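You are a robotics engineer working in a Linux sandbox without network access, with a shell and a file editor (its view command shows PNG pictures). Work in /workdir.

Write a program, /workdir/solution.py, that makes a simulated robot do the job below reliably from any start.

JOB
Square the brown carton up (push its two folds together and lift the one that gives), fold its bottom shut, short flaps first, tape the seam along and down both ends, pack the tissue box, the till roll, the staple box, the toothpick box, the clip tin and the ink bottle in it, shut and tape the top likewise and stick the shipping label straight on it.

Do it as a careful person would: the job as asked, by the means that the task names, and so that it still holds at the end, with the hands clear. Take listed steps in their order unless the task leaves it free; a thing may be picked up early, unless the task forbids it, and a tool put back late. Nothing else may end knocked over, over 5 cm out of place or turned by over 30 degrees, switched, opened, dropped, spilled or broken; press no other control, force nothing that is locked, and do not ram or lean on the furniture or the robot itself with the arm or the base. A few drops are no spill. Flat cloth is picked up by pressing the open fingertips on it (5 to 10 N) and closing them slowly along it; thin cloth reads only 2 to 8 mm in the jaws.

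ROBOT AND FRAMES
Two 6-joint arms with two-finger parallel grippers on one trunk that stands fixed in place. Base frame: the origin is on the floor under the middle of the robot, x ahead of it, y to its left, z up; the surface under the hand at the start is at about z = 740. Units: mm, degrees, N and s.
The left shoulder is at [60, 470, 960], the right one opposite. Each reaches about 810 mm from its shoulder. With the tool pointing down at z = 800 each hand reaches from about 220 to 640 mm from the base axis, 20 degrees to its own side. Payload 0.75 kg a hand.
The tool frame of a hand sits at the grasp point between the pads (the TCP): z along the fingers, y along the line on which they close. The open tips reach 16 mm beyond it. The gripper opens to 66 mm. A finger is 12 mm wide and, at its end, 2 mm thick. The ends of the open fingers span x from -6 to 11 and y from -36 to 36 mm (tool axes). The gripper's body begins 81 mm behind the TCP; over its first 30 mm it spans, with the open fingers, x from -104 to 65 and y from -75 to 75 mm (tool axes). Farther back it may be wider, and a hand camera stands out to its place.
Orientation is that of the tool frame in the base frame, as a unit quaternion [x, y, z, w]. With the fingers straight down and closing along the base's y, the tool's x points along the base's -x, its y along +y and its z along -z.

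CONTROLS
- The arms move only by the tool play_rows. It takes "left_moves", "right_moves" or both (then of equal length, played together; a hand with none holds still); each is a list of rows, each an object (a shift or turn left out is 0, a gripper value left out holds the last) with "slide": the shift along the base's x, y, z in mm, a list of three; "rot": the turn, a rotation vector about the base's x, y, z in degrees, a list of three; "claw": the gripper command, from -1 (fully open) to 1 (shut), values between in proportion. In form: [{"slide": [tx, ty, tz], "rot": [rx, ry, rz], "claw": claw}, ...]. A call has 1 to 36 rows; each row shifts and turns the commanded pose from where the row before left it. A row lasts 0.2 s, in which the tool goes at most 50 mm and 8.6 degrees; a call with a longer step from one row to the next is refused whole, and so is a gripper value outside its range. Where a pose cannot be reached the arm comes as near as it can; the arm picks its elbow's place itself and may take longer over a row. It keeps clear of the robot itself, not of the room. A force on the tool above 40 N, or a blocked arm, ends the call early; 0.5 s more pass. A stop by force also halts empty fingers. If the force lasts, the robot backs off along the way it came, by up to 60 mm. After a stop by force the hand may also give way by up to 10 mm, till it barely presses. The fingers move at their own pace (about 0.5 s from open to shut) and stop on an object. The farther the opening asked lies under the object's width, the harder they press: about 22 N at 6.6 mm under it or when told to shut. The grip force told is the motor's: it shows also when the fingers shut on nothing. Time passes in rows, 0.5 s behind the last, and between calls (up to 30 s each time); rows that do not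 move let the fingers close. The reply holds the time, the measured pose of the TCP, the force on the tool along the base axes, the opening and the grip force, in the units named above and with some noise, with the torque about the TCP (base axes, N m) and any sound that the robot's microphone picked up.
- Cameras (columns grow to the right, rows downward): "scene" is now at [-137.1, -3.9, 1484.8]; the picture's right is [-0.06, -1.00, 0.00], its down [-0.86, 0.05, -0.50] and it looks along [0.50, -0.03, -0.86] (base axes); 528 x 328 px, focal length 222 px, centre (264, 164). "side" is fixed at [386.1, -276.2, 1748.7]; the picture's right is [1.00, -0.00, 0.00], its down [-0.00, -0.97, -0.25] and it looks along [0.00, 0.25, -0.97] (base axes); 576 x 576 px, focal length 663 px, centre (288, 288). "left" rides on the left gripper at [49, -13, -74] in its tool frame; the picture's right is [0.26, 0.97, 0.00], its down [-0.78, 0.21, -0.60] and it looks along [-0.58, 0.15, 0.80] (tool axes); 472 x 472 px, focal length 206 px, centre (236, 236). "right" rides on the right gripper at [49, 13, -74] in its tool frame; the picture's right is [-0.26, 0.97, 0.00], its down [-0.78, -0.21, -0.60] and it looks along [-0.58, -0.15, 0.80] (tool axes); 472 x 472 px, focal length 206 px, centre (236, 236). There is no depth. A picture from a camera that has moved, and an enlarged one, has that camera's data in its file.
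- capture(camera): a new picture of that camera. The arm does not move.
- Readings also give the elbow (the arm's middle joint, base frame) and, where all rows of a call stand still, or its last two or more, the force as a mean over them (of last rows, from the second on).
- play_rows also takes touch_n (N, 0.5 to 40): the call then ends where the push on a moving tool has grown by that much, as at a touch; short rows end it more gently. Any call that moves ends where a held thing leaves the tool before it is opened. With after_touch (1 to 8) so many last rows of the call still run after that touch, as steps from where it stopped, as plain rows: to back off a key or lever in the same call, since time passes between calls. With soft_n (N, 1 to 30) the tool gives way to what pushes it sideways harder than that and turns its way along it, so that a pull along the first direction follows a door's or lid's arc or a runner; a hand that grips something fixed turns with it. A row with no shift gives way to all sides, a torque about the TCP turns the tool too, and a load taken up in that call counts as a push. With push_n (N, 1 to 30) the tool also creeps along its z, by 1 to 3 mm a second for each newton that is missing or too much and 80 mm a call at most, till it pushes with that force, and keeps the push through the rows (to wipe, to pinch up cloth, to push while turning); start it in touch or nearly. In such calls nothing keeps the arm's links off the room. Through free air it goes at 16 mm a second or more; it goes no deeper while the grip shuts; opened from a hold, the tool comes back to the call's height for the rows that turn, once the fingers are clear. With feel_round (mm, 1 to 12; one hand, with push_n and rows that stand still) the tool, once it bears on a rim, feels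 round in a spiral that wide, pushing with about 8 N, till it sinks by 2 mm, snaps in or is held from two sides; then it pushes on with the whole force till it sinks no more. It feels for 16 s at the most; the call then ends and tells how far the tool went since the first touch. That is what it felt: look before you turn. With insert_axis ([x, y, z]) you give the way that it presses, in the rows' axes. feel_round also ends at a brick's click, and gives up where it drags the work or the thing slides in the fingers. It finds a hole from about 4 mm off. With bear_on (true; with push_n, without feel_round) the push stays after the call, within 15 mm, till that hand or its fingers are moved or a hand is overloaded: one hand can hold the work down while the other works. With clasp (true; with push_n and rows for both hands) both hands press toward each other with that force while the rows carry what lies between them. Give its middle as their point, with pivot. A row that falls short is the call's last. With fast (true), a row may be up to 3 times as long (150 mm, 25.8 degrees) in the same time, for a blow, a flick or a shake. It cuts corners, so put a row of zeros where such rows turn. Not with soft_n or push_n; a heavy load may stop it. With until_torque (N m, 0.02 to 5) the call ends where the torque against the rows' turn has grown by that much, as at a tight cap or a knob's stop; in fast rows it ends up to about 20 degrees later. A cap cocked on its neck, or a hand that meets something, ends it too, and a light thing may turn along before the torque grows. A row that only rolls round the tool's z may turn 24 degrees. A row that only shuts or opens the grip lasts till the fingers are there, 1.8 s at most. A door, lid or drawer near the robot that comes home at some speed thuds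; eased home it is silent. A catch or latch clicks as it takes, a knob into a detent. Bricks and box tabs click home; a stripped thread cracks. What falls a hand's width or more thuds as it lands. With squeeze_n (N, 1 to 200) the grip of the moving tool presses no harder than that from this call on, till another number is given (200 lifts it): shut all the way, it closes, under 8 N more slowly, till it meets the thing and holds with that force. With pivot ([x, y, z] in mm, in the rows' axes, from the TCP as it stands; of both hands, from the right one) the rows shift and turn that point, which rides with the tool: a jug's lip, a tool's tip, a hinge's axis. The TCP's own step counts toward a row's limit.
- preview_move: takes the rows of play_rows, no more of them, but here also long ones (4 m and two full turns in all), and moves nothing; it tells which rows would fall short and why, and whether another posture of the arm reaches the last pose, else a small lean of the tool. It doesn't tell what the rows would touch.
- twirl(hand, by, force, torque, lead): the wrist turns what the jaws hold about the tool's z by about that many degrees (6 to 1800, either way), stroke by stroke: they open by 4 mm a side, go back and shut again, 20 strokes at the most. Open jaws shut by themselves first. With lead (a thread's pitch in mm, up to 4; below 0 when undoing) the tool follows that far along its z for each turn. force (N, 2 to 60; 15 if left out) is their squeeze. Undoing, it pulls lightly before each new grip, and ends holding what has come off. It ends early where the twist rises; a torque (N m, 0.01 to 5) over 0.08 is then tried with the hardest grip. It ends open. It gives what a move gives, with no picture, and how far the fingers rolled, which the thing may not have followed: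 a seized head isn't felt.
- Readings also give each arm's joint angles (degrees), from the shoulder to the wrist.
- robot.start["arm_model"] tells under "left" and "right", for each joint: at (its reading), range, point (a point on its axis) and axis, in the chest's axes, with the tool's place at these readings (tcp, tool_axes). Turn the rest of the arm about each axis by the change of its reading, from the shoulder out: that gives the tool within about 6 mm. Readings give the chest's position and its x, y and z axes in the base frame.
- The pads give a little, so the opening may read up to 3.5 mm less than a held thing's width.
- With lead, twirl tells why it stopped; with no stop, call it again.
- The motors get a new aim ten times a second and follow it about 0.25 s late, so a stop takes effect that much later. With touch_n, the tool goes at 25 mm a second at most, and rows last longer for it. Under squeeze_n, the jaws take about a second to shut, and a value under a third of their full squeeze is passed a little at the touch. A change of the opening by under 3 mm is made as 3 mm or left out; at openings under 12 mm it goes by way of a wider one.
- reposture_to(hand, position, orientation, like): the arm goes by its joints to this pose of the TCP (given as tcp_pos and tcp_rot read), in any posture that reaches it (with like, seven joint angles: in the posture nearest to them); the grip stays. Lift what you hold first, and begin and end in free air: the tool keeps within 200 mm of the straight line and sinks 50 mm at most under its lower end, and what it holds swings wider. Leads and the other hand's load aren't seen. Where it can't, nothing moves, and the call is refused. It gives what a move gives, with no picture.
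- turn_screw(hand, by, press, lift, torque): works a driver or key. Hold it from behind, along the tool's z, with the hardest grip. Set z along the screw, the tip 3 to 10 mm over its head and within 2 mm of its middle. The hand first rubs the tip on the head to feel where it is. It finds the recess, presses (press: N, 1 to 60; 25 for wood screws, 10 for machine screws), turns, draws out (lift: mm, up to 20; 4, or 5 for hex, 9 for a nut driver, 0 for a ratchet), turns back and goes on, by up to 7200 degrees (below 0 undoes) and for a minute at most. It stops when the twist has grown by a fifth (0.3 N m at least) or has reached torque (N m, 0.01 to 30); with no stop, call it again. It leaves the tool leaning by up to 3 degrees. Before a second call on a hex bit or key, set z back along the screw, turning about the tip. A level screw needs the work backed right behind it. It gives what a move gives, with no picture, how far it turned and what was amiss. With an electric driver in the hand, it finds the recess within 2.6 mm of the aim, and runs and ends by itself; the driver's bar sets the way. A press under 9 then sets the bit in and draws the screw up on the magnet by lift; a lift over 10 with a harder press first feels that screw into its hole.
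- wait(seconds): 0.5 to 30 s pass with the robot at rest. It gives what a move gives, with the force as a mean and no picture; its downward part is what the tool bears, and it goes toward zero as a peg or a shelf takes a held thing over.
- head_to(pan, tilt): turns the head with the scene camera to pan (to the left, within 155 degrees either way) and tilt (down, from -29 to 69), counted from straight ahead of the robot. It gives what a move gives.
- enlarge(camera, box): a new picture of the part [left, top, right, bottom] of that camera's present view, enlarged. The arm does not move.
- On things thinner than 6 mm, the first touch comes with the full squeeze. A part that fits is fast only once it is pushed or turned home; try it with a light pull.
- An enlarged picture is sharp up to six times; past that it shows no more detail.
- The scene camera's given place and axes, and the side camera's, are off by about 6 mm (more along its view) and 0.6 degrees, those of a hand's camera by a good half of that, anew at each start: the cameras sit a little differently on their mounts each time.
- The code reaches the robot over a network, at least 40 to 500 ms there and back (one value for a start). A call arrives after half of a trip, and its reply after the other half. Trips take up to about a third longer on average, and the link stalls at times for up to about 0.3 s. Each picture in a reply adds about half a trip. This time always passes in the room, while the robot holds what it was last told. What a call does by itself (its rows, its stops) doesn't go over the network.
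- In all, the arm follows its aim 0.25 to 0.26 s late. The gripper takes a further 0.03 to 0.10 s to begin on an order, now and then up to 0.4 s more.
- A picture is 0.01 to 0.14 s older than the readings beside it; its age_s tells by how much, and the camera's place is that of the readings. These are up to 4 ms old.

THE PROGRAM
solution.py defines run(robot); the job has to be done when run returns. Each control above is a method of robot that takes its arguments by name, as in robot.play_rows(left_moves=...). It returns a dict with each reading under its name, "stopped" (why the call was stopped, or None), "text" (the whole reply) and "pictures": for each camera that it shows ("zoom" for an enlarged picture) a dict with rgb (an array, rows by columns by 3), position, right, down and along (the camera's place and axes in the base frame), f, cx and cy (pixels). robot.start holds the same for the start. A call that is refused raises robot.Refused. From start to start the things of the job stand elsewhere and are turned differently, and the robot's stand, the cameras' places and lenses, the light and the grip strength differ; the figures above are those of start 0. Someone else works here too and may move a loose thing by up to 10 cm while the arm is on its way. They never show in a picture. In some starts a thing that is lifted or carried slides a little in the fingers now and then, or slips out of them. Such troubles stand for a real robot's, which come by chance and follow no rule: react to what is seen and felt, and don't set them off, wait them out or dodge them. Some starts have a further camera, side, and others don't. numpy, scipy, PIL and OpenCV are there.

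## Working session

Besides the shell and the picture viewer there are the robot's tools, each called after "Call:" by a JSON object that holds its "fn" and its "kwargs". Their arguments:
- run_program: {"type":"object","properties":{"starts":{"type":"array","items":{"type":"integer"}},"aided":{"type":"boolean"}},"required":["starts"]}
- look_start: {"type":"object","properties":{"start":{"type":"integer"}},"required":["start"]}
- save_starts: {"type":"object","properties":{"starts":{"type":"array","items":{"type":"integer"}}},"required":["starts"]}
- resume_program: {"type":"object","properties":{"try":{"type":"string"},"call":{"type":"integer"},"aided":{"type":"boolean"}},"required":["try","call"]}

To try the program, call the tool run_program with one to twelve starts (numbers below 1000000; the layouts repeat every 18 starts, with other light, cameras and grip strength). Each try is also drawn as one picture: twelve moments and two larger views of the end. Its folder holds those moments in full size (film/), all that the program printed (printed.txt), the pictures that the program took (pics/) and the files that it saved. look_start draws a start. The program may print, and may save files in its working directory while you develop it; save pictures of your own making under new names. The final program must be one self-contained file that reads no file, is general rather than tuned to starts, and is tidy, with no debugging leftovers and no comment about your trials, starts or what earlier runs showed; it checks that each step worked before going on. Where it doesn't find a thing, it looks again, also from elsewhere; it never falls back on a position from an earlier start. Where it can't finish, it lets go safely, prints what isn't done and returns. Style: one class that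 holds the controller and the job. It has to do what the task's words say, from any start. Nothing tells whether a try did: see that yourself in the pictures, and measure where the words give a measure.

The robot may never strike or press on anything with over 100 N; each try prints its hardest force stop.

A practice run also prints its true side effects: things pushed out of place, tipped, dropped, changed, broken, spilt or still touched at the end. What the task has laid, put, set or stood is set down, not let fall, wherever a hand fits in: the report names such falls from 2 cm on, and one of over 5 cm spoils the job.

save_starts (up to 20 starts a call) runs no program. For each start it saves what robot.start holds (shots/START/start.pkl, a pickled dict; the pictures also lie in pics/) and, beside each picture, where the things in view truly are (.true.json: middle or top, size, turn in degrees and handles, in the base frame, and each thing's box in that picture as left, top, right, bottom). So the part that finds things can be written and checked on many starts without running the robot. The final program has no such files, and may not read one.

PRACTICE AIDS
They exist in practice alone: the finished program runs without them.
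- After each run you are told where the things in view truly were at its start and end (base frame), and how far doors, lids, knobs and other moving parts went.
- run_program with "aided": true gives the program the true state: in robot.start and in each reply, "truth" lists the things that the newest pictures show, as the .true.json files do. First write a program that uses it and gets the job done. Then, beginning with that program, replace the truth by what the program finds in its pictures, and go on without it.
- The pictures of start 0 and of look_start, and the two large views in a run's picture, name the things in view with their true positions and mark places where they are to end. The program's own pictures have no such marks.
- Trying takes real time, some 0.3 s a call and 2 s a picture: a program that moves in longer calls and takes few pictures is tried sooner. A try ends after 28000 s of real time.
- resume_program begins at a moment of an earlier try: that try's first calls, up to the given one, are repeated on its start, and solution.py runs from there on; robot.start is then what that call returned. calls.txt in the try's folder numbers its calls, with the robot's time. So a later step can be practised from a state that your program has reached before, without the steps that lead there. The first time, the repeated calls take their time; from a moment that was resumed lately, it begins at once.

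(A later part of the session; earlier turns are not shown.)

```bash
cd /workdir && cat src/4_look.py src/7_tape.py
```

```text
    # ---- looking ----

    def mounted(self, camera, view, q=None):
        """A view with its camera's place put right by the calibration."""
        if camera == "scene":
            return nudged(view, self.mount[camera])
        p, R = self.forward(camera, self.joints(camera) if q is None else q)
        return view._replace(p=p + R @ self.mount[camera][:3], R=R @ turn(self.mount[camera][3:]))

    def see(self, camera):
        return self.mounted(camera, view_of(self.call("capture", camera=camera)["pictures"][camera], self.gains.get(camera, 1)))

    def zoom(self, middle, reach):
        """An enlarged view from the head that shows so many mm above and below a point."""
        wide = nudged(self.wide, self.mount["scene"])
        size = 2 * wide.centre + 1
        half = size * min(0.5, wide.f * reach / ((middle - wide.p) @ wide.R[:, 2]) / size[1])
        at = np.clip(project(wide, middle), half, size - half)
        reply = self.call("enlarge", camera="scene", box=[int(round(c)) for c in (*(at - half), *(at + half))])
        return self.mounted("scene", view_of(reply["pictures"]["zoom"], self.gains["scene"]))

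    def eye_pose(self, h, eye, target, roll):
        """The tool pose in which the hand's camera sees a target from a place, clear of the fingers."""
        R = axes(target - eye, Rz(roll)[:, 0]) @ Rx(-12) @ turn(self.mount[h][3:]).T
        return eye - R @ self.mount[h][:3], R

    def glance(self, h, eye, target):
        ways = [(0, [pose], pose) for roll in range(0, 360, 30) for pose in [self.eye_pose(h, eye, target, roll)]]
        self.go(h, self.choose(h, "have a look", ways), 66)
        return self.see(h)

    def spot_carton(self):
        """Finds the flat carton from the head: its place and an enlarged view of it."""
        for pan, tilt in ((-10, 50), (-25, 45), (5, 45)):
            self.call("head_to", pan=pan, tilt=tilt)
            picture = self.call("capture", camera="scene")["pictures"]["scene"]
            self.gains["scene"] = balance(view_of(picture), level_grid((600, -100), 300, TABLE, 10) * (1, 2, 1))
            self.wide = view_of(picture, self.gains["scene"])
            place = find_flat_carton(self.wide)
            if place is not None:
                return place, self.zoom(vec(*place[:2], TABLE) + Rz(place[2])[:, 0] * SHORT, 190)
        raise Trouble("the flat carton is not to be seen")

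    def calibrate(self):
        """Finds the errors of the joints' readings and the cameras' mounts from views of the flat carton."""
        place, view = self.spot_carton()
        middle = vec(*place[:2], TABLE) + Rz(place[2])[:, 0] * SHORT
        self.things["sheet"] = [standing(middle[0] + 330, middle[1], 0, (200, 600, 400))]
        self.things["unseen"] = [standing(600, 0, 0, (900, 2000, 110))]
        sightings = [("scene", None, view, register(view, place))]
        dice = np.random.default_rng(1)
        for h in HANDS:
            postures = []
            for _ in range(3000):
                eye = middle + dice.uniform((-200, -50, 230), (30, 300, 380)) * (1, -side(h), 1)
                q = self.inverse(h, *self.eye_pose(h, eye, middle, dice.uniform(-180, 180)))
                if slack(q) > 12 and abs(q[3]) < 85 and abs(q[5]) < 130 and q[2] < 140 and self.room(h, [q])[0] > 30:
                    postures.append(q)
            if len(postures) < 10:
                raise Trouble(f"the {h} hand cannot look at the carton")
            spread, picked = np.array(postures) * (2, 1.5, 1, 1, 1.5, 0.5), [0]
            while len(picked) < 10:
                picked.append(cdist(spread, spread[picked]).min(1).argmax())
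            for q in sorted((postures[k] for k in picked), key=lambda q: q[5]):
                self.go(h, q)
                if h not in self.gains:
                    self.gains[h] = balance(self.see(h), level_grid(middle, 90, TABLE, 10), BROWN)
                view = self.see(h)
                sightings.append((h, self.joints(h) - self.zero[h], view, register(view, place)))
            self.park(h)
        del self.things["unseen"]
        self.adjust(place, [s for s in sightings if s[3]])

    def adjust(self, place, sightings):
        """Fits the calibration and the carton's place to the poses from which the cameras saw it."""
        if any(sum(s[0] == c for s in sightings) < n for c, n in (("scene", 1), ("left", 5), ("right", 5))):
            raise Trouble("the cameras do not show the flat carton well enough")
        given, pivot = dict(self.mount), vec(*place[:2], TABLE)
        play = {c: np.diag(vec(0.7, 0.7, 0.7, 0.2, 0.2, 0.2) ** 2) * (c != "scene") for c in given}
        weights = [np.linalg.cholesky(np.linalg.inv(spread + play[c])).T for c, _, _, (_, spread) in sightings]
        usual = np.r_[[50] * 3, [5] * 3, [0.5] * 3, ([1.2, 1, 1, 2.5, 2, 2.5] + [3] * 3 + [0.3] * 5) * 2]

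        def misses(x):
            self.mount["scene"] = x[3:9]
            for h, own in zip(HANDS, x[9:].reshape(2, -1)):
                self.zero[h], self.mount[h] = own[:6], given[h] + own[6:12]
                self.foot[h] = turn([own[12] + 0.45 * side(h), own[13] + 0.2, 0])
            out = [x / usual]
            for weight, (camera, q, view, (seen, _)) in zip(weights, sightings):
                view = self.mounted(camera, view, None if q is None else q + self.zero[camera])
                p, R = pivot + vec(*x[:2], 0) + Rz(x[2]) @ (seen.p - pivot), Rz(x[2]) @ seen.R
                out.append(weight @ np.r_[view.p - p, turn_of(view.R @ R.T)])
            return np.concatenate(out)

        x = least_squares(misses, np.zeros(37), loss="soft_l1", f_scale=2).x
        misses(x)
        self.flat = place + x[:3]
        self.box = lying(*self.flat)
        for h in HANDS:
            aim = self.aim[h]
            self.resync(h)
            self.aim[h] = aim

    def views(self, near, reach):
        """Views in which to look for a thing: where it should be, all over the table, and from the idle hands."""
        yield self.zoom(near, reach)
        for y in sorted((200, -150, -500), key=lambda y: abs(y - near[1])):
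            yield self.zoom(vec(470, y, TABLE + 50), 280)
        for h in HANDS:
            if np.abs(self.posture[h] - PARK).max() < 1:
                view = self.glance(h, vec(400, -260 * side(h), 1130), vec(470, -200 * side(h), TABLE))
                self.park(h)
                yield view

    def locate(self, name, view, shape, guesses, spread, tint=None):
        """The best fit of a thing's shape from some guesses. The other things and the arms may hide it."""
        solids = solids_of([b for other, bs in self.things.items() if other not in ("table", "sheet", name) for b in bs])
        balls = np.vstack([arm_balls(h, self.joints(h), self.foot[h], hand_balls(h, self.opening(h))) for h in HANDS])
        fits = (fit(view, shape, guess, spread, tint, (solids, balls)) for guess in guesses)
        return max(fits, key=first, default=(0.0, None, 0.0))

    def seek(self, name, near, *looks):
        """The place of a thing; where that is not near its known one, a second look is aimed at it."""
        place = self.search(name, near, *looks)
        return place if norm(place[:2] - near[:2]) < 50 else self.search(name, place, *looks)

    def search(self, name, near, shapes, resting, colours):
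        """The place of a thing that rests on the table, and the number of its shape.

        Its shapes, the likeliest first, are its solids, the marks at which it shows its colour, and the yaws to try."""
        for view in self.views(vec(*near[:2], MAT + 30), 170):
            tint, fits = likeness(view, *colours), []
            for k, (solids, marks, yaws) in enumerate(shapes):
                likely = [p for p in spots(view, tint, resting(*near[:3])[0][2] + marks[0][2]) if self.edge - 20 < p[0] < 790][:6]
                guesses = [(*(p - Rz(yaw) @ mark)[:2], yaw) for p, mark, yaw in product(likely, marks, yaws)]
                quality, place, _ = self.locate(name, view, lambda x: posed(solids, *resting(*x)), guesses,
                                                (8, 8, 12 if len(yaws) > 1 else 0.01), tint)
                if quality > {"label": 0.6, "tape gun": 0.42}.get(name, 0.38 if k else 0.33):
                    fits.append((quality - (k > 0) * (0.04 + norm(place[:2] - near[:2]) / 3000), vec(*place, k)))
            if fits:
                return max(fits, key=first)[1]
        raise Trouble(f"the {name} is not to be seen")

    def floor(self, x, y):
        """The height of the table, or of a board on it, at a place or at many."""
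        boards = [b for name, bs in self.things.items() if name.endswith("board") for b in bs]
        off = gaps(np.column_stack(np.broadcast_arrays(x, y, MAT - 4, 0)), boards) > 0 if boards else np.zeros_like(x)
        return np.where(off, TABLE, MAT).reshape(np.shape(x))

    def on_floor(self, x, y, yaw):
        return vec(x, y, self.floor(x, y)), Rz(yaw)

    def lying_gun(self, x, y, yaw):
        """The pose in which the gun comes to rest at a place; over a board's edge it tilts."""
        sole = GUN_SOLE @ Rz(yaw).T + (x, y, 0)
        heights = (self.floor(*sole.T[:2]) - sole[:, 2] - SLOPES @ GUN_SOLE[:, :2].T).max(1)
        k = np.argmin(heights + SLOPES @ GUN_MIDDLE[:2])
        return vec(x, y, heights[k]), Rz(yaw) @ axes(vec(*-SLOPES[k], 1), Y)

    def find_label(self):
        self.label = self.seek("label", self.label, [([LABEL, FEEDER], [(0, 0, 0)], ALL_ROUND)],
                               lambda x, y, yaw: (vec(x, y, FEED), Rz(yaw)), ["white"])[:3]
        x, y, _ = self.label + Rz(self.label[2]) @ (0, 27, 0)
        self.things["label"] = [standing(x, y, self.label[2], (120, 116, FEED - MAT), MAT), standing(*self.label, (76, 114, 1), FEED)]

    def find_gun(self):
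        self.gun = self.seek("tape gun", self.gun, [(GUN, [REEL + 24 * Z], ALL_ROUND)], self.lying_gun, ["red"])[:3]
        self.things["tape gun"] = gun_blocks(*self.lying_gun(*self.gun))

    def find_good(self, name):
        """Finds one of the goods; after a slip or two misses, also how it lies."""
        good = GOODS[name]
        forms = [good] + tumbled(good) if self.doubt[name] > 1 else [self.forms[name]]
        x, y, yaw, k = self.seek(name, self.goods[name], [good_shape(form) for form in forms], self.on_floor, good_colours(good))
        self.forms[name] = forms[int(k)]
        self.note_good(name, vec(x, y, yaw, self.floor(x, y)))

    def note_good(self, name, place):
        self.goods[name], self.things[name] = place, good_blocks(self.forms[name], *place)

    def look_closer(self, h, name, place):
        """How far one of the goods is off a place, as the hand over it sees it."""
        view, good = self.see(h), self.forms[name]
        quality, x, _ = self.locate(name, view, lambda x: at_place(good_solids(good), *x), [place + (0, 0, 0, up) for up in (-5, 0, 5)],
                                    (5, 5, 0.01 if is_round(good) else 4, 3), likeness(view, *good_colours(good)))
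        if quality < 0.27 or norm(x - place) > 18:
            raise Moved(f"the {name} has been moved")
        return x - place

    def find_board(self, name, near, size):
        view = self.zoom(vec(*near[:2], MAT), 220)
        _, place, _ = self.locate(name, view, lambda x: at_place([slab(0, 0, *size, 0, MAT - TABLE)], *x, TABLE), [near],
                               (14, 14, 6), likeness(view, "card", "grey"))
        self.things[name] = [standing(*place, (*size, MAT - TABLE))]

    def fit_box(self, view, box, shifts=(0,), turns=(0,), spread=(12, 12, 5, 5, 6)):
        guesses = [measures(box) + (*off, 0, 0, 0, 0, 0) for off in product(shifts, shifts, turns)]
        quality, x, length = self.locate("carton", view, lambda x: solids_of(panels(remeasured(box, *x))), guesses,
                                 (*spread[:4], *[0.01 if lies(box) else spread[4]] * 4), likeness(view, "card", "grey"))
        return quality, remeasured(box, *x), length

    def find_box(self, *or_else, flaps=()):
        """Finds the carton as it is expected, or else in one of some other attitudes; some flaps may stand anyhow."""
        for view in self.views(self.box.middle, 215):
            for shifts, turns, enough in (((-8, 8), [0], 0.52), (range(-100, 101, 50), (-25, 0, 25), 0.4)):
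                quality, box, length = max((self.fit_box(view, box, shifts, turns) for box in (self.box, *or_else)), key=first)
                for k, fold in product(flaps, (0, 20, 38, 56, 88)):
                    other = self.fit_box(view, folded(box, k, fold), spread=(3, 3, 2, 2, 6))
                    if other[2] > length + (35 if k == BACK else 80):
                        quality, box, length = other
                if quality > enough:
                    self.box = box
                    return self.expect(*box.upper)
        raise Trouble("the carton is not to be seen")

    def find_flat(self, *corners):
        self.box = lying(*self.flat, self.box.corner)
        self.find_box(*(lying(*self.flat, corner) for corner in corners))
        self.flat = vec(*panels(self.box)[0][1][:2], heading(self.box.R[:, 0]))

    def make_sure(self, name, find):
        """Looks again at a thing that a hand is about to touch, as far as the arm does not hide it."""
        was = self.things[name]
        with suppress(Trouble):
            find()
        if np.median([norm(a[1] - b[1]) for a, b in zip(was, self.things[name])]) > 8:
            raise Moved(f"the {name} has been moved")

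    def survey(self):
        """Finds the table's edge and all that stands beside the carton."""
        self.edge = table_edge(self.mounted("scene", self.wide), -170)
        self.label, self.gun = self.flat + (0, 300, 0), self.flat - (0, 380, 0)
        self.find_label()
        self.find_gun()
        self.gun_home, middle = self.gun, self.label - Rz(self.label[2]) @ (0, 80, 0)
        self.find_board("gun board", self.gun, (330, 150))
        self.find_board("goods board", middle, (230, 340))
        for name in GOODS:
            self.goods[name] = middle - Rz(middle[2]) @ (0, 60, 0)
            self.find_good(name)

    # ---- taping ----

    def taping(self, along, across, up, lean):
        """The gun's pose with its roller at a place by the seam and its handle leaning ahead."""
        u, v, _ = self.box.R.T
        R = axes(v, Z * sin(lean) - u * cos(lean))
        return self.on_top(along, across, up) - R @ ROLLER, R

    def hold_flap(self):
        """The left hand holds the near flap down, out of the gun's way; tells at what angle to hold the gun."""
        self.go("right", self.astride(55, 80), 66)
        self.settle("right", within=3)
        self.make_sure("carton", self.find_box)
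        self.press_flaps(55)
        self.find_box()
        guns = [self.taping(*step[:4]) for step in sum(sum(TAPING, ()), PASSING) + CUTTING[:4]]
        ways = [(-angle / 4, [holding_gun(*gun, angle, 15) for gun in guns], angle) for angle in range(-55, -19, 5)]
        angle = self.choose("right", "tape the seam", ways, touching=("carton",), others=[PARK], opening=22)
        beside = [self.posture["right"]] + [self.inverse("right", *holding_gun(*gun, angle, 15)) for gun in guns[::2]]
        self.things["taping"], ways = [block for gun in guns for block in gun_blocks(*gun)], []
        self.things["taping"] += [(R, middle, half + 38) for R, middle, half in self.things["trunk"]]
        for off, tilt, roll in product(range(20, 71, 10), range(40, 66, 5), range(0, 360, 15)):
            pose = tip_at(self.on_top(-30, -54, 3), self.box.R @ Rz(off) @ leaning(X, tilt, Y) @ Rz(roll))
            if abs(pose[1][2, 1]) < cos(tilt) - 0.08:
                ways.append((off / 10 + tilt / 5, [pose] * len(beside), pose))
        pose = self.choose("left", "hold the carton", ways, want=15, opening=6, touching=("carton",), others=beside)
        del self.things["taping"]
        self.go("left", moved(pose, 30 * Z), 6)
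        self.settle("left", within=2)
        self.move("left", *pose, step=8)
        self.push["left"] = -13 * Z
        self.stay("left")
        self.leave_seam("right")
        if norm(self.pose("left")[0] - pose[0]) > 15:
            raise Moved("the left hand has slipped off the carton")
        return angle

    def leave_seam(self, h):
        if self.push[h].any():
            self.ease(h)
            self.move(h, *backed(moved(self.goal[h], 25 * Z), 30))

    def raising(self, place, tilts, *grasp):
        """The tool poses that hold the lying gun by its handle and raise it on its nose."""
        p, R = self.lying_gun(*place)
        return [holding_gun(p + R @ (NOSE - Ry(rise) @ NOSE), R @ Ry(rise), 90 - rise - tilt, *grasp)
                for rise, tilt in zip(range(0, 61, 10), np.linspace(*tilts, 7))]

    def carry_gun(self, p, R):
        """Takes the tool to have this pose in the gun's axes."""
        self.held["right"], self.point["right"] = carried(GUN_BALLS, -p @ R, R.T), (ROLLER - p) @ R
        self.load["right"], self.grasp = (GUN_WEIGHT * Z, (GUN_MIDDLE - p) @ R), (p, R)

    def holding(self, p, G, give=0.0):
        """The tool pose that has the held gun at p, G, if it gives by some degrees in the jaws."""
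        return p + G @ (GRIP + Rz(give) @ (self.grasp[0] - GRIP)), G @ Rz(give) @ self.grasp[1]

    def pinch(self):
        """Where the jaws hold the gun, in its axes, and the fingers' angle to its handle."""
        return self.grasp[0] + 3 * self.grasp[1][:, 2], -heading(self.grasp[1][::2, 2])

    def find_grasp(self):
        """Looks how the gun sits in the hand."""
        (tcp, R), (p, S) = self.pose("right"), self.grasp

        def gun(x):
            G = R @ S.T @ turn(x[3:])
            return tcp + R @ S.T @ (GRIP - p) + G @ (x[:3] - GRIP), G

        view = self.zoom(gun(np.zeros(6))[0], 150)
        for guesses in (np.outer((-4, 0, 4), np.eye(6)[5]), product((-20, 0, 20), [0], [0], (-14, 0, 14), range(-30, 31, 10), [0])):
            quality, x, _ = self.locate("tape gun", view, lambda x: posed(GUN, *gun(x)), guesses, (4, 3, 3, 3, 3, 2))
            if quality > 0.45:
                p, G = gun(x)
                return self.carry_gun((tcp - p) @ G, G.T @ R)
        raise Trouble("the tape gun is not in the hand")

    def hang_gun(self, tilts, angle=0):
        """Tilts the hand step by step till the gun's weight has swung it to an angle to the fingers."""
        ways = []
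        for x, spin in product((400, 460, 520), (0, 20, 35, 50)):
            poses = [(vec(x, np.clip(self.gun[1], -560, -480), 1080), Rz(spin) @ leaning(X, tilt, Y)) for tilt in tilts]
            ways.append((spin / 10 + norm(poses[0][0] - self.goal["right"][0]) / 20, poses, poses))
        for tilt, pose in zip(tilts, self.choose("right", "hang the gun", ways, touching=("table", "gun board", "sheet"))):
            self.move("right", *pose, step=15, swing=3)
            at, now = self.pinch()
            self.carry_gun(*tip_at(at, Ry(np.clip(now + tilt, -30, 30) - now - tilt) @ self.grasp[1], (0, 0, 3)))
            self.find_grasp()
            if self.pinch()[1] < angle + 2:
                break

    def take_gun(self, angle):
        if "tape gun" not in self.things:
            self.park("right")
        self.find_gun()
        ways = []
        for tilts in product((0, 10, 20), (15, 30)):
            poses = self.raising(self.gun, tilts)
            poses.append(moved(poses[-1], (-30, 0, 70)))
            ways.append((sum(tilts) / 5, poses, poses))
        poses = self.choose("right", "the tape gun", ways, opening=60, touching=("tape gun", "table", "gun board"))
        self.go("right", backed(poses[0], 50), 60)
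        self.settle("right", within=3)
        self.make_sure("tape gun", self.find_gun)
        self.move("right", *poses[0], step=12)
        self.settle("right")
        if not 17 < self.grip("right", 0, 200) < 26:
            self.grip("right", 60)
            self.move("right", *backed(poses[0], 70))
            raise Moved("the fingers miss the tape gun's handle")
        del self.things["tape gun"]
        self.carry_gun(*holding_gun(np.zeros(3), np.eye(3), 15))
        self.follow({"right": poses[1:]}, step=14)
        self.hang_gun(range(18 - angle, 49 - angle, 5), angle)
        self.hang_gun([-angle])

    def put_gun_back(self):
        self.hang_gun([-15])
        (ahead, _, high), angle = self.pinch()[0] - GRIP, self.pinch()[1]
        poses = self.raising(self.gun_home, (10, 30 - angle), -ahead, high - 7)[::-1]
        self.move("right", *moved(poses[0], 25 * Z), step=15, swing=3)
        self.settle("right", within=3)
        self.unload("right")
        self.follow({"right": poses}, step=10, swing=3, hold=1)
        self.grip("right", 60)
        self.move("right", *backed(poses[-1], 70), step=15)

    def reaching(self, along, across, up, lean):
        """As taping, but the handle leans farther ahead where the arm would be stretched."""
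        while lean < 40 and slack(self.inverse("right", *self.holding(*self.taping(along, across, up, lean)))) < 8:
            lean += 2
        return self.taping(along, across, up, lean)

    def pass_gun(self, steps):
        self.follow({"right": [self.holding(*self.reaching(*step)) for step in steps]}, step=18)

    def roll(self, along, across, up, lean, ahead=0, down=0):
        """Rolls the gun to a place, pushing ahead or down, and looks where it has got to; tells what was heard."""
        push, (p, G) = vec(ahead, 0, -down), self.reaching(along, across, up, lean)
        self.push["right"], give = self.box.R @ push, -ahead * cos(lean - 8) * 1.6
        more = 90 - heading(self.grasp[1][:, 1]) if self.give and not give else give - self.give
        pose = self.holding(p + self.box.R @ (self.felt * (push != 0) + self.steer), G, more)
        if self.move("right", *pose, step=5 if push.any() else 8, swing=1.2 if push.any() else 2):
            raise Moved("the tape gun was stopped")
        heard = str(self.last.get("heard"))
        behind = (pose[0] + pose[1] @ self.point["right"] - self.tip("right")) @ self.box.R - self.steer
        self.steer, self.give = np.clip(self.steer + 0.6 * behind * (push == 0), -35, 35), give
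        self.find_grasp()
        off = (self.tip("right") - self.on_top(along, across, up)) @ self.box.R * (push != 0)
        if norm(off) > 25:
            raise Moved("the roller has slipped off the carton")
        self.felt = np.clip(off, -8, 8)
        return heard

    def lay_tape(self, steps):
        """Rolls the gun along. Where no tape is heard to unroll, it presses as hard as the grip bears and tries to either side."""
        def unrolls(step, firm, aside):
            return "rip" in self.roll(*np.multiply(step, (1, 1, 1, 1, firm, firm)) + (0, aside, 0, 0, 0, 0))

        laid, firm = steps[0][:3] if unrolls(steps[0], 0.55, 0) else np.inf, 1
        for step in steps:
            for harder, aside in ((0, 0), (0.3, 0), (0.3, 0), (0, 5), (0, -5)):
                strain = math.degrees(math.acos(self.grasp[1][1, 1]))
                firm = np.clip(firm + (harder if strain < 7 else -0.15 * (strain > 8.5)), 0.6, 1.6)
                laid = step[:3] if unrolls(step, firm, aside) else laid
                if norm(np.subtract(step[:3], laid)) < 24:
                    break
            if norm(np.subtract(step[:3], laid)) > 45:
                raise Moved("no tape comes off the gun")

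    def tape_seam(self):
        """Rolls the tape up the left end, along the seam and down the right end, and cuts it."""
        self.go("right", self.holding(*self.taping(*PASSING[0])))
        for steps in (PASSING[1:3], PASSING[3:]):
            self.settle("right", within=2)
            self.find_grasp()
            self.pass_gun(steps)
        self.settle("right", within=1)
        self.find_grasp()
        self.felt, self.steer, self.give = np.zeros(3), np.zeros(3), 0
        for free, laying in TAPING:
            for step in free + free[-1:] * 3:
                if norm(self.tip("right") - self.on_top(*step[:3])) > 3.5:
                    self.roll(*step)
            self.lay_tape(laying)
        for step in CUTTING:
            if self.roll(*step).endswith("snap"):
                break
        self.expect(90, 90, 90, 90)

    def lift_gun(self):
        """Takes the gun off the carton and past its right end."""
        along = (self.tip("right") - self.box.middle) @ self.box.R[:, 0]
        self.ease("right")
        if along > LONG:
            self.follow({"right": [moved(self.goal["right"], self.box.R @ by) for by in ((35, 0, 10), (80, 0, 60))]})
        else:
            self.pass_gun(PASSING[-2::-1] if along < -LONG else ((along, 0, 80, 15), PASSING[0]))

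    def bare_length(self):
        """How many mm of the seam and of the ends' upper parts show no tape."""
        bare = 0
        for out in (0, -1, 1):
            if out:
                h, marks = HANDS[out > 0], [self.on_top(out * (LONG + BOARD), 0, -down) for down in range(12, 47, 2)]
                view = self.glance(h, self.on_top(out * 220, -40, 90), marks[-1])
                self.park(h)
            else:
                view, marks = self.zoom(self.on_top(0, 0), 130), [self.on_top(along, 0) for along in range(-100, 101, 2)]
            across = np.array(marks)[:, None] + np.outer(range(-40, 41, 2), self.box.R[:, 1])
            shades = np.log(sample(view.rgb, project(view, across)) + 3)
            contrast = np.linalg.norm(shades[:, 12:29].mean(1) - shades[:, np.r_[:5, -5:0]].mean(1), axis=1)
            self.note_tape(out, contrast, view, across)
            bare += 2 * (contrast < 0.07).sum()
        return bare

    def tape(self):
        for _ in range(4):
            self.bring(TAPING_PLACE)
            with suppress(Moved, Trouble):
                self.attempt(self.take_gun, self.hold_flap())
                self.find_box(self.box._replace(upper=(90, 90, 52, 90)))
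                self.tape_seam()
            if len(self.held["right"]):
                with suppress(Moved):
                    self.lift_gun()
                    self.leave_seam("left")
                    self.put_gun_back()
            self.leave_seam("left")
            self.park(*HANDS)
            self.find_gun()
            self.find_box(self.box._replace(upper=(50, 90, 50, 90)))
            if self.box.upper[BACK] > 65 and self.bare_length() < 10:
                return
        raise Trouble("the tape does not stay on the seam")
```

```bash
cd /workdir && cat src/8_pack.py
```

```text
    # ---- turning the carton over and packing it ----

    def lay_down(self):
        """Clasps the carton's ends and rolls it onto its back wall; the left fingertips are the pivot."""
        box, frames, paths = self.box, [], {}
        for roll, lift in ((0, 0), (0, 18), *((roll, 22) for roll in range(15, 91, 15)), (90, 0)):
            middle = box.middle + np.maximum(0, (420, self.gun[1] + 322, 0) - box.middle) * roll / 90
            frames.append((vec(*middle[:2], TABLE + 131 * cos(roll) + 84 * sin(roll) + lift), box.R @ Rx(-roll)))
        for h, opening, rolls in (("left", 0, (0, -20)), ("right", 48, (-6, 4))):
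            out, ways = side(h) * X, []
            for roll, lean in product(rolls, (78, 84)):
                R = Rx(roll) @ leaning(-out, lean, -side(h) * Y)
                poses = [tip_at(middle + B @ (out * (LONG + BOARD + 1) + (0, -45, 10)), (B if opening else box.R) @ R)
                         for middle, B in frames]
                poses = [backed(poses[0], 20), *poses, backed(poses[-1], 20)]
                ways.append((-lean, poses, poses))
            del self.things["carton"]
            paths[h] = self.choose(h, "clasp the carton", ways, opening=opening)
            self.expect(*box.upper)
            self.go(h, paths[h][0], opening)
        self.settle(*HANDS, within=2)
        self.make_sure("carton", self.find_box)
        self.follow({h: paths[h][1:2] for h in HANDS}, step=6)
        self.push = {h: -side(h) * box.R[:, 0] * 8 for h in HANDS}
        self.stay(*HANDS)
        self.follow({h: paths[h][2:-1] for h in HANDS}, step=10, swing=4, hold=1)
        self.ease()
        self.follow({h: paths[h][-1:] for h in HANDS}, step=8)
        self.box = Box(frames[-1][0], box.R @ Rx(90), lower=(90,) * 4)
        self.expect(0, 0, 0, 0)
        self.park(*HANDS)
        self.find_box(box)

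    def turn_over(self):
        for _ in range(4):
            with suppress(Moved):
                self.lay_down()
            if lies(self.box):
                return self.stand_at(PACKING_PLACE)
        raise Trouble("the carton does not turn over")

    def grasps(self, name, place, slew=0):
        """A thing's place with each yaw at which the jaws can take it, or slew it round a little, and the cost of that."""
        if is_round(self.forms[name]):
            return [(0, place + (0, 0, spin, 0)) for spin in range(0, 360, 20)]
        spins = [0] if slew and name == "ink bottle" else (0, 180)
        return [(abs(off) * 2, place + (0, 0, spin + off, 0)) for spin in spins for off in {-slew, 0, slew}]

    def plan_carry(self, h, name, ends, tilts, rise):
        """The places at which a hand takes and leaves one of the goods, and its tilt; the ends are (cost, place)."""
        shape, good, ways = self.things.pop(name), self.forms[name], []
        slew, where = 0.7 * (66 - good.width) * (len(tilts) > 1), dict(want=14, least=3, touching=("table", "goods board"))
        for tilt in tilts:
            takes = [(cost, [take, moved(take, 85 * Z)], place)
                     for cost, place in self.grasps(name, self.goods[name], slew) for take in [taking(good, *place, tilt)]]
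            a, start = self.rate(h, takes, opening=min(66, good.width + 26), **where)
            headlong = 40 * (good.tumble[1] > 0 and not rights(good, tilt))
            puts = [(cost + headlong * cos(place[2] - heading(put[0] - shoulder(h))), [moved(put, rise), put], place)
                    for cost, place in ends if a < np.inf for put in [putting(good, *place, tilt)]]
            b, end = self.rate(h, puts, opening=good.width + 9, **where)
            ways.append((a + b + abs(tilt) / 5 - 200 * rights(good, tilt), start, end, tilt))
        self.things[name] = shape
        cost, *way = min(ways, key=first)
        if cost == np.inf:
            raise NoWay(f"the {h} hand finds no way to carry the {name}")
        return way

    def take(self, h, name, place, tilt):
        """Lifts one of the goods; tells the pose in which it was gripped."""
        good = self.forms[name]
        take, jaws = taking(good, *place, tilt), min(66, good.width + 26)
        self.go(h, moved(take, 60 * Z), jaws)
        self.move(h, *moved(take, (good.depth + 25) * Z), step=15)
        self.doubt[name] += 1
        place = place + self.look_closer(h, name, self.goods[name])
        self.doubt[name] += 1
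        take = taking(good, *place, tilt)
        self.move(h, *moved(take, (good.depth + 9) * Z), step=15)
        self.settle(h)
        free = not self.move(h, *take, step=9) and norm(self.pose(h)[0] - take[0]) < 8
        if free:
            self.settle(h, within=2.5, tries=1)
        if not free or abs(self.grip(h, 0, 10) + 1 - good.width) > 5:
            self.grip(h, jaws)
            self.shift(h, 60 * Z, step=15)
            raise Moved(f"the fingers miss the {name}")
        del self.things[name]
        self.held[h] = carried(good_balls(good, *place), -take[0] @ take[1], take[1].T)
        self.move(h, *moved(take, 85 * Z), step=15)
        return take

    def put(self, h, name, pose, rise):
        self.move(h, *moved(pose, 22 * Z), step=15)
        self.settle(h)
        self.move(h, *pose, step=6)
        self.unload(h)
        width = self.forms[name].width
        arrived = self.opening(h) > width - 8
        self.grip(h, width + 9)
        self.shift(h, rise, step=15)
        if not arrived:
            raise Moved(f"the {name} has slipped out of the hand")
        self.doubt[name] = 0

    def carry(self, h, name, ends, tilts=(-48, -36, -25, -12, 0, 15, 30, 40, 48), rise=70 * Z):
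        """Takes one of the goods to the best of some places."""
        start, end, tilt = self.plan_carry(h, name, ends, tilts, rise)
        put, take = putting(self.forms[name], *end, tilt), self.take(h, name, start, tilt)
        try:
            self.go(h, moved(put, rise))
        except Trouble:
            self.go(h, moved(take, 85 * Z))
            self.put(h, name, take, 70 * Z)
            self.note_good(name, start)
            raise
        self.settle(h, within=3)
        self.put(h, name, put, rise)
        if rights(self.forms[name], tilt):
            self.forms[name] = GOODS[name]
        self.note_good(name, end)

    def pass_on(self, h, name):
        """Sets one of the goods down beside the carton, as the right hand can take it."""
        good, spots = GOODS[name], []
        for along, across in product(range(-170, -261, -15), range(-150, 61, 30)):
            x, y, _ = self.on_top(along, across)
            if x > self.edge + 60 and self.floor_room([(0, 0)], (x, y, 0), name) > good.size[0] / 2 + 15:
                for yaw in range(0, 360, 20):
                    qs = [self.inverse("right", *taking(good, x, y, yaw, TABLE + up, STOWING_TILT)) for up in (0, 85)]
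                    if min(map(slack, qs)) > 4:
                        room = self.room("right", qs, 66, ("table", name)).min()
                        spots.append((max(0, 25 - room) ** 2 / 5 + max(0, 20 - slack(qs[0])), vec(x, y, yaw, TABLE)))
        if is_round(good):
            spots = {tuple(spot[:2]): (cost, spot) for cost, spot in sorted(spots, key=first, reverse=True)}.values()
        spins = range(0, 360, 20 if is_round(good) else 180)
        self.carry(h, name, [(cost, spot + (0, 0, spin, 0)) for cost, spot in spots if cost < 80 for spin in spins])

    def set_aside(self, name, wanted, gap):
        """The left hand takes one of the goods away from another, to the free part of the table."""
        spots = [(x, y) for x, y in product(self.edge + np.arange(110, 330, 30), range(330, 481, 30))
                 if self.floor_room([(0, 0)], (x, y, 0), name) > 55 and self.between(wanted, (x, y)) > gap + 50]
        self.carry("left", name, [(-min(260, self.between(wanted, spot)) / 5, vec(*spot, yaw, TABLE))
                                  for spot in spots for yaw in (-30, 0, 30, 150, 180, 210)])

    def between(self, name, place):
        return norm(self.goods[name][:2] - place[:2])

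    def draw_near(self, name):
        """Presses the left fingertips on a far box and draws it toward the arm."""
        (x, y, yaw, foot), (a, b, c), ways = self.goods[name], self.forms[name].size, []
        out = vec(x, y, 0) - shoulder("left")
        C, rim = Rz(heading(out)), border(a / 2, b / 2)
        for aside, tilt in product(range(-45, 46, 15), (36, 44, 52)) if norm(out[:2]) > 590 and c <= b else ():
            spot, by = vec(x, y, foot + c) + C[:, 0] * (b / 2 - 14), -50 * C @ Rz(aside)[:, 0]
            if min(self.floor_room(rim, (x, y, yaw) + by * k, name, "goods board") for k in (0.5, 1, 1.3)) > 2:
                poses = [tip_at(spot + d, C @ leaning(X, tilt, Y), HEEL) for d in (45 * Z, 0, by, by + 45 * Z)]
                uneven = np.std([self.floor(*(x, y) + by[:2] + Rz(yaw)[:2, :2] @ p) for p in rim])
                ways.append((tilt / 5 + abs(aside) / 10 + 3 * uneven, poses, poses))
        poses = self.choose("left", f"draw the {name}", ways, least=3, opening=6, touching=(name, "goods board", "table"))
        self.go("left", poses[0], 6)
        self.settle("left")
        off = self.look_closer("left", name, self.goods[name])[[0, 1, 3]]
        self.move("left", *moved(poses[1], off), step=8)
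        self.push["left"] = -6 * Z - 2 * C[:, 0]
        self.stay("left")
        self.move("left", *moved(poses[2], off), step=6, hold=1)
        self.ease()
        self.move("left", *poses[3])

    def berth(self, name):
        (along, across, yaw), on = GOODS[name].berth, GOODS[name].on
        foot = TABLE + 2 * BOARD + (self.forms[on].size[2] if on else 0)
        return vec(*self.on_top(along, across)[:2], heading(self.box.R[:, 0]) + yaw, foot)

    def stow(self, name):
        if self.forms[name].tumble[1]:
            raise NoWay(f"the {name} has fallen over")
        self.carry("right", name, [(0, self.berth(name))], [STOWING_TILT], Z * (TABLE + 205 - self.berth(name)[3]))
        self.packed.append(name)
        del self.things[name]

    def pack_next(self):
        """Stows the next of the goods, or else does what brings that nearer."""
        name, *later = (name for name in GOODS if name not in self.packed)
        around = sorted((self.between(name, self.goods[other]), other) for other in later)
        steps = [(self.stow, name), (self.pass_on, "left", name), (self.pass_on, "right", name), (self.draw_near, name)]
        for step, *args in steps + [(self.set_aside, other, name, gap) for gap, other in around if gap < 210]:
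            with suppress(NoWay):
                return step(*args)
        raise Trouble(f"no hand reaches the {name}")

    def in_carton(self, name):
        """Whether the right hand sees the colour of one of the goods in the open carton."""
        view = self.glance("right", self.on_top(0, 0, 250), self.box.middle)
        self.park("right")
        places = spots(view, likeness(view, *good_colours(GOODS[name])), TABLE + 40)
        return any((np.abs((p - self.box.middle) @ self.box.R) < (LONG, SHORT, FLAP)).all() for p in places)

    def account_for(self, name):
        """Finds one of the goods that is still to be packed; it may have been upset, or have slipped into the carton."""
        with suppress(Trouble):
            return self.find_good(name)
        if self.doubt[name] and self.in_carton(name):
            return self.packed.append(name)
        self.doubt[name] = 2
        self.find_good(name)

    def pack(self):
        for _ in range(30):
            self.park(*HANDS)
            self.find_box()
            for name in GOODS.keys() - self.packed:
                self.account_for(name)
            if len(self.packed) == len(GOODS):
                return
            self.bring(PACKING_PLACE)
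            with suppress(Moved):
                self.pack_next()
        raise Trouble("the goods do not stay in the fingers")
```

```bash
cd /workdir && cat src/5_square.py src/6_fold.py
```

```text
    # ---- squaring the carton up ----

    def others(self, *but):
        return [b for name, bs in self.things.items() if name not in ("table", "carton") + but for b in bs]

    def floor_room(self, points, place, *but):
        """The least level distance from some points, given in the axes of a place, to what stands on the table."""
        balls = carried(np.column_stack([points, np.zeros((len(points), 2))]), vec(*place[:2], TABLE), Rz(place[2]))
        return gaps(balls, [(R, middle, half + 500 * Z) for R, middle, half in self.others(*but)]).min()

    def lying_place(self, step, least, most, ahead=0):
        """The place, within some shifts of the lying carton, at which the hands fit best for a step of squaring up."""
        reach = LONG + 2 * SHORT * cos(step[0])
        rim = border((LONG + reach) / 2, 130) + ((reach - LONG) / 2, 0)
        hands = np.vstack([carried(hand_balls(h, 24), *pose) for h, pose in at_folds(np.zeros(3), *step[:4], 4).items()])

        def cost(place):
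            nearest = min(place[0] + Rz(place[2])[0, :2] @ p for p in ((-LONG, -40), (LONG, -60), (reach, -40)))
            qs = [self.inverse(h, *pose) for at in (step, EASING[0], EASING[-1]) for h, pose in at_folds(place, *at[:4]).items()]
            if nearest < self.edge or min(map(margin, qs)) < 4:
                return np.inf
            rub = min(self.floor_room(rim, self.flat + (place - self.flat) * k) + 3 - (6 + step[0] / 6) * k ** 4
                      for k in np.linspace(0.2, 1, 5))
            room = gaps(carried(hands, vec(*place[:2], 0), Rz(place[2])), self.others()).min()
            return (max(0, 18 + step[0] / 6 - room) ** 2 + 3 * min(0, rub) ** 2 + max(0, 12 - min(map(slack, qs))) ** 2
                    + norm((place - self.flat) * (1, 1, 4)) / 10 + (max(0, ahead - place[0]) / 2) ** 2)

        dice = np.random.default_rng(2)
        best = (cost(self.flat) - 25, self.flat)
        for k in range(2500):
            shift = dice.uniform(least, most) if k < 1800 else best[1] - self.flat + dice.normal(0, (10, 4, 1.5))
            place = self.flat + np.clip(shift, least, most)
            best = min(best, (cost(place), place), key=first)
        if not np.isfinite(best[0]):
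            raise Trouble("there is no place at which both hands reach the carton's folds")
        return best[1]

    def sliding(self, h, place, spots):
        """Tool poses that keep a fingertip on a spot of the flat carton while it slides to a place."""
        ways = []
        for spot, tilt, aside in product(spots, (10, 25, 38, 50), range(-60, 61, 15)):
            on = [vec(*p[:2], TABLE + 8) + Rz(p[2]) @ vec(*spot, 0) for p in np.linspace(self.flat, place, 5)]
            C = Rz(heading(on[0] - shoulder(h)) + aside)
            poses = [tip_at(p, leaning(C[:, 0], tilt, C[:, 1]), HEEL) for p in on]
            ways.append((tilt / 10 + abs(aside) / 20 - spot[1] / 40, poses, poses))
        return self.choose(h, "the flat carton", ways, least=6, opening=8, touching=("table", "carton"))

    def slide_flat(self, place):
        """Presses the fingertips on the flat carton and draws it to a place; it takes both hands to turn it."""
        try:
            paths = {"left": self.sliding("left", place, [(-65, 0), (-80, -105), (-40, -105)])}
        except Trouble:
            paths = {}
            place = self.flat + 0.7 * (place - self.flat + (Rz(place[2]) - Rz(self.flat[2]))[:, 0] * SHORT) * (1, 1, 0)
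        paths["right"] = self.sliding("right", place, [(90, 0), (90, -40)])
        for h in paths:
            self.go(h, moved(paths[h][0], 40 * Z), 8)
        self.make_sure("carton", self.find_flat)
        self.follow({h: paths[h][:1] for h in paths}, step=10)
        for h in paths:
            self.push[h] = unit(paths[h][-1][0] - paths[h][0][0] - Z) * 2 - Z * 7
        self.stay(*paths)
        self.follow(paths, step=10, hold=1)
        self.follow({h: [moved(poses[-1], (poses[-1][0] - self.pose(h)[0]) * (1, 1, 0))] for h, poses in paths.items()}, step=6, hold=1)
        self.ease()
        self.follow({h: [moved(paths[h][-1], 60 * Z)] for h in paths})
        self.flat = place

    def squeeze(self, place, corner, lift, left_tilt, right_tilt, force):
        """Pushes the folds together till the carton's corner has that angle."""
        u = Rz(place[2])[:, 0]
        self.push = {"left": u * min(force, 12) - Z * (3 + force / 2) * (lift == 0), "right": -u * force}
        poses = at_folds(place, corner, lift, left_tilt, right_tilt)
        self.follow({"left": [moved(poses["left"], self.ground * Z)], "right": [moved(poses["right"], -u * self.dent * force / 15)]},
                    step=4 if corner < 20 else 7)

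    def span(self):
        return norm(self.tip("right") - self.tip("left"))

    def prise_open(self, higher):
        """Pushes the flat carton's folds together and lifts the right one; tells whether the carton gave."""
        u = Rz(self.flat[2])[:, 0]
        beside = at_folds(self.flat, *SQUARING[0][:4], off=6)
        self.point = {h: TOE for h in HANDS}
        for h in HANDS:
            self.go(h, moved(beside[h], 70 * Z), 24)
        self.make_sure("carton", self.find_box)
        self.follow({h: [moved(beside[h], 16 * Z)] for h in HANDS}, step=15)
        self.settle(*HANDS)
        self.follow({"left": [moved(beside["left"], 4 * Z)], "right": [beside["right"]]}, step=5)
        self.touch_down(*HANDS)
        self.ground = (self.goal["left"][0] - beside["left"][0])[2]
        self.shift("right", Z * higher)
        self.settle("right", within=0.8)
        self.shift("right", -u * 16, step=4)
        self.push = {"left": u * 4 - Z * 6, "right": -u * 4}
        self.stay(*HANDS)
        start = dict(self.goal)
        self.flat[:2] += (u * ((self.tip("left") - vec(*self.flat[:2], 0)) @ u + LONG + 1))[:2]
        if abs(self.span() - 2 * (LONG + SHORT)) < 14:
            self.push = {"left": u * 10 - Z * 8, "right": -u * 10}
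            self.stay(*HANDS)
            self.dent = np.clip(2 * (LONG + SHORT) - self.span(), -8, 10)
            for step in SQUARING[1:5]:
                self.squeeze(self.flat, *step)
            self.find_box(lying(*self.flat, SQUARING[4][0]))
            if self.box.corner > 25:
                return True
            self.follow({h: [start[h]] for h in HANDS}, step=8)
        self.ease()
        self.follow({h: [moved(beside[h], 4 * Z), moved(beside[h], 90 * Z)] for h in HANDS}, step=15)
        return False

    def overbend(self):
        """Squeezes the opened carton past square and lets it spring back."""
        u, end = Rz(self.flat[2])[:, 0], self.lying_place(EASING[-1], (-30, -80, 0), (80, 0, 0), ahead=400)
        for step in SQUARING[5:]:
            self.flat = self.flat - u * 6 * (step[0] > 100)
            self.squeeze(self.flat, *step)
        for step, place in zip(EASING, np.linspace(self.flat, end, len(EASING))):
            self.squeeze(place, *step)
        self.follow({"left": [moved(self.goal["left"], 10 * Z - 14 * u)], "right": [moved(self.goal["right"], 60 * u)]}, step=7)
        self.shift("left", 110 * Z - 30 * u)
        self.things["carton"] = panels(lying(*end, 78))
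        self.park(*HANDS)
        self.flat, self.box = end, lying(*end, 78)

    def stand_up(self, spot):
        """Takes the open carton by a long flap and stands it at a place."""
        box, ways = self.box, []
        high = HINGE[FRONT] + (BOARD / 2 if min(box.lower) > 80 else FLAP)
        start = measures(box)[:3]
        spot[2] = start[2] + wrap(spot[2] - start[2], 180)
        boxes = []
        for roll, part in STANDING:
            x, y, yaw = start + (spot - start) * part
            boxes.append(box._replace(middle=vec(x, y, box.middle[2]), R=Rz(yaw)))
            if lies(box):
                boxes[-1] = Box(vec(x, y, TABLE + 82 * cos(roll) + high * sin(roll)), Rz(yaw) @ Rx(90 - roll),
                                box.corner, (roll / 5 - 18,) * 4, box.lower)
        for along, slant, flip in product((-40, 0, 40), range(-48, 49, 8), (1, -1)):
            poses = [pinching(step, BACK, along, 48, slant, flip) for step in boxes]
            poses = [backed(poses[0], 50)] + poses + [backed(poses[-1], 60)]
            ways.append((abs(along) / 8 + abs(slant) / 16, poses, poses))
        poses = self.choose("right", "a flap of the carton", ways, opening=60, touching=("carton",))
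        self.go("right", poses[0], 60)
        self.settle("right", within=3)
        self.make_sure("carton", self.find_box)
        self.move("right", *poses[1], step=12)
        if self.pinch_flap("right"):
            self.follow({"right": poses[2:-1]}, step=15, hold=1, squeeze_n=26)
            self.box = boxes[-1]
        self.release_flap("right", 36)
        self.move("right", *backed(self.goal["right"], 60), step=15)
        self.find_box(box)

    def work_place(self, best=FOLDING_PLACE):
        """The free place for the standing carton that is nearest to the one at which the hands work best."""
        rated = []
        for x, y in product(range(320, 520, 5), range(-420, -80, 5)):
            room = self.floor_room(border(108, 83), (x, y, best[2]))
            rated.append((abs(x - best[0]) + abs(y - best[1]) + 30 * max(0, best[3] - room) + 3 * max(0, self.edge + 115 - x), x, y))
        return vec(*min(rated)[1:], best[2])

    def place_flat(self):
        for near_enough in (9, 9, 12, 16, 20):
            place = self.lying_place(SQUARING[0], (-220, -80, -15), (40, 80, 35))
            if norm((place - self.flat) * (1, 1, 3)) < near_enough:
                break
            self.slide_flat(place)
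            self.find_flat()

    def stand_at(self, best):
        for _ in range(4):
            with suppress(Moved):
                self.stand_up(self.work_place(best))
            if not lies(self.box):
                return
        raise Trouble("the carton does not stand")

    def square_up(self):
        self.find_flat()
        for higher in (0.5, 2, 0, 3, 1, 2, 0, 4):
            with suppress(Moved):
                self.place_flat()
                if self.prise_open(higher):
                    self.overbend()
            self.find_flat(2, 20, 50)
            if self.box.corner > 60:
                return self.stand_at(FOLDING_PLACE)
        raise Trouble("the flat carton does not give")

    # ---- folding the flaps ----

    def on_top(self, along, across, up=0.0):
        """A point counted from the middle of the carton's shut top."""
        return self.box.middle + self.box.R @ vec(along, across, HINGE[FRONT] + BOARD + up)

    def behind_flap(self, k, along, out, fold):
        p, F = on_flap(self.box, k, along, out, fold)
        return p - 3 * F[:, 1]

    def expect(self, *upper):
        self.box = self.box._replace(upper=upper)
        self.things["carton"] = panels(self.box) + [b for name in self.packed for b in good_blocks(self.forms[name], *self.berth(name))]

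    def bend(self, k, folds, place):
        """Pinches a flap, slides the carton by it to a place and leads the flap through some folds."""
        box, ways = self.box._replace(middle=vec(*place[:2], self.box.middle[2]), R=Rz(place[2]), corner=90.0), []
        for along, slant, flip in product((-20, 0, 20), range(-40, 41, 8), (1, -1)):
            poses = [pinching(self.box, k, along, out, slant, flip) for out in (95, 55)]
            poses += [pinching(box, k, along, 55, slant, flip, fold) for fold in folds]
            poses.append(pinching(box, k, along, 95, slant, flip, folds[-1]))
            ways.append((abs(along) / 10 + abs(slant) / 8, poses, poses))
        poses = self.choose("right", "a flap", ways, opening=8, touching=("carton",), least=-6)
        self.go("right", poses[0], 36)
        self.settle("right", within=3)
        self.make_sure("carton", self.find_box)
        self.move("right", *poses[1], step=15)
        way_out = poses[0]
        if self.pinch_flap("right"):
            way_out = poses[-1]
            self.follow({"right": poses[2:-1]}, step=10)
            self.box = folded(box, k, folds[-1])
        self.release_flap("right", 24)
        self.move("right", *way_out, step=15)
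        self.find_box()

    def crease(self):
        """Bends the short flaps in between the long ones, which holds the carton square."""
        for k in (LEFT, RIGHT) * 3:
            if self.box.upper[k] < 14 and max(self.box.lower) < 45:
                with suppress(Moved):
                    self.bend(k, (15, 35, 56, 28), self.work_place())

    def drag(self, place):
        """Presses the folded flaps down and slides the carton by them to a place."""
        folds = self.box.upper
        self.go("right", self.astride(0, 80), 66)
        self.press_flaps(0)
        self.box = self.box._replace(middle=vec(*place[:2], self.box.middle[2]))
        self.press_flaps(0)
        self.ease()
        self.move("right", *self.astride(0, 80), step=12)
        self.expect(*folds)
        self.find_box()

    def bring(self, best):
        """Slides the standing carton to its place for some work, unless it is there."""
        for _ in range(4):
            place, k = self.work_place(best), LEFT if self.box.upper[LEFT] < 75 else BACK
            off = measures(self.box)[:3] - place
            with suppress(Moved, NoWay):
                if self.box.upper[BACK] < 38 and norm(off * (1, 1, 3)) > (22 if k == LEFT else 45):
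                    self.bend(k, [self.box.upper[k]], place)
                elif norm(off[:2]) > 35:
                    self.drag(place)

    def fold_short_flaps(self):
        """Each hand folds a short flap; the right hand's open jaws then hold both down."""
        (u, v, _), now = self.box.R.T, self.box.upper
        self.point = {h: vec(0, 0, TIP) for h in HANDS}
        self.box = self.box._replace(corner=90.0)
        self.expect(now[FRONT], 106, now[BACK], 106)
        right = [tip_at(self.behind_flap(RIGHT, 14, 58 + fold / 8, fold), axes(-Z, -u), (0, -34, TIP))
                 for fold in (now[RIGHT] - 14, *np.maximum(now[RIGHT], (30, 55, 64, 72, 78, 92, 104)))]
        ways = []
        for tilt, off, flip in product((35, 40, 45, 50), (0, 10, 20), (1, -1)):
            poses = [tip_at(self.behind_flap(LEFT, -14, 60 - fold / 5.5, fold), Rz(off) @ leaning(u, tilt, flip * v))
                     for fold in (now[LEFT] - 14, *np.maximum(now[LEFT], (30, 58, 80, 95, 106, 106, 106)))]
            ways.append((tilt / 3 + off / 3, poses, poses))
        left = self.choose("left", "the left short flap", ways, opening=16, touching=("carton",), least=-3,
                           others=[self.inverse("right", *pose) for pose in right])
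        self.expect(*now)
        self.go("right", moved(right[0], 50 * Z), 66)
        self.go("left", backed(left[0], 30), 16)
        self.make_sure("carton", self.find_box)
        self.follow({"left": left[:1], "right": right[:1]}, step=15)
        self.settle(*HANDS, within=2.5)
        self.follow({"left": left[1:], "right": right[1:]}, step=8)
        self.expect(now[FRONT], 104, now[BACK], 104)
        self.shift("left", 60 * Z - 70 * u, step=15)
        self.find_box()

    def fold_near_flap(self):
        """The left hand pinches the near flap and holds it bent over the short ones."""
        now, ways = self.box.upper, []
        self.expect(90, 90, now[BACK], 90)
        for slant, along, flip in product((54, 58, 62, 66, 70), (-55, -65), (1, -1)):
            poses = [pinching(self.box, FRONT, along - 20, 100, slant, flip, now[FRONT])]
            poses += [pinching(self.box, FRONT, along, 55, slant, flip, fold) for fold in np.linspace(now[FRONT], 58, 5)]
            ways.append((abs(slant - 58) / 3, poses[1:], poses))
        poses = self.choose("left", "the near long flap", ways, opening=4, touching=("carton",), least=-3)
        self.expect(*now)
        self.go("left", poses[0], 30)
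        self.settle("left", within=2.5)
        self.move("left", *poses[1], step=12)
        if not self.pinch_flap("left"):
            raise Moved("the fingers miss the near long flap")
        self.push["left"] = self.box.R @ (0, 2, -6)
        self.follow({"left": poses[2:]}, step=8)
        self.expect(58, 88, now[BACK], 88)

    def astride(self, along, up):
        """The pose of the right hand with a fingertip over each long flap."""
        return tip_at(self.on_top(along, 0, up), self.box.R @ leaning(-X, 20, Y))

    def press_flaps(self, along):
        self.push["right"] = -12 * Z
        self.move("right", *self.astride(along, 2), step=8)
        self.expect(90, 90, 90, 90)

    def fold_far_flap(self):
        """The right hand draws the far flap over, takes the near one from the left hand and presses both down."""
        def behind(fold):
            return tip_at(self.behind_flap(BACK, 15, 68, fold), self.astride(0, 0)[1], (0, 34, TIP))

        self.shift("right", self.box.R @ (15, 0, 125))
        self.find_box()
        start = behind(self.box.upper[BACK] - 14)
        self.go("right", moved(start, 40 * Z), 66)
        self.move("right", *start)
        for fold in (25, 45, 64, 66, 68, 70):
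            self.push = {"left": self.box.R @ (0, 4.5, -4), "right": self.box.R @ (0, -3.5 * cos(fold), -5 * sin(fold))}
            self.follow({"left": [self.goal["left"]], "right": [behind(fold)]}, step=8)
            self.box = folded(self.box, BACK, fold - 6)
            self.find_box(flaps=[BACK])
            if self.box.upper[BACK] > 54:
                self.ease("left")
                self.release_flap("left", 16)
                self.move("left", *backed(self.goal["left"], 80), step=15)
                self.press_flaps(-15)
                self.ease()
                self.move("right", *self.astride(-15, 80), step=12)
                return
        raise Moved("the carton slides away under the far long flap")

    def let_go(self):
        """Opens the hands and takes them out of the way."""
        self.ease()
        for h in HANDS:
            if self.opening(h) < 16:
                self.release_flap(h, 24)
            self.park(h)

    def shut(self):
        for _ in range(5):
            with suppress(Moved):
                if self.box.upper[LEFT] < 75:
                    self.crease()
                    self.bring(FOLDING_PLACE)
                    self.fold_short_flaps()
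                else:
                    self.bring(TAPING_PLACE)
                self.fold_near_flap()
                self.fold_far_flap()
            near, right, far, left = self.box.upper
            self.expect(near / 2, right, far / 2, left)
            self.let_go()
            self.find_box(flaps=(BACK, LEFT, RIGHT))
            if self.box.upper[BACK] > 38 and self.box.upper[LEFT] > 75:
                return
        raise Trouble("the flaps do not stay folded")
```

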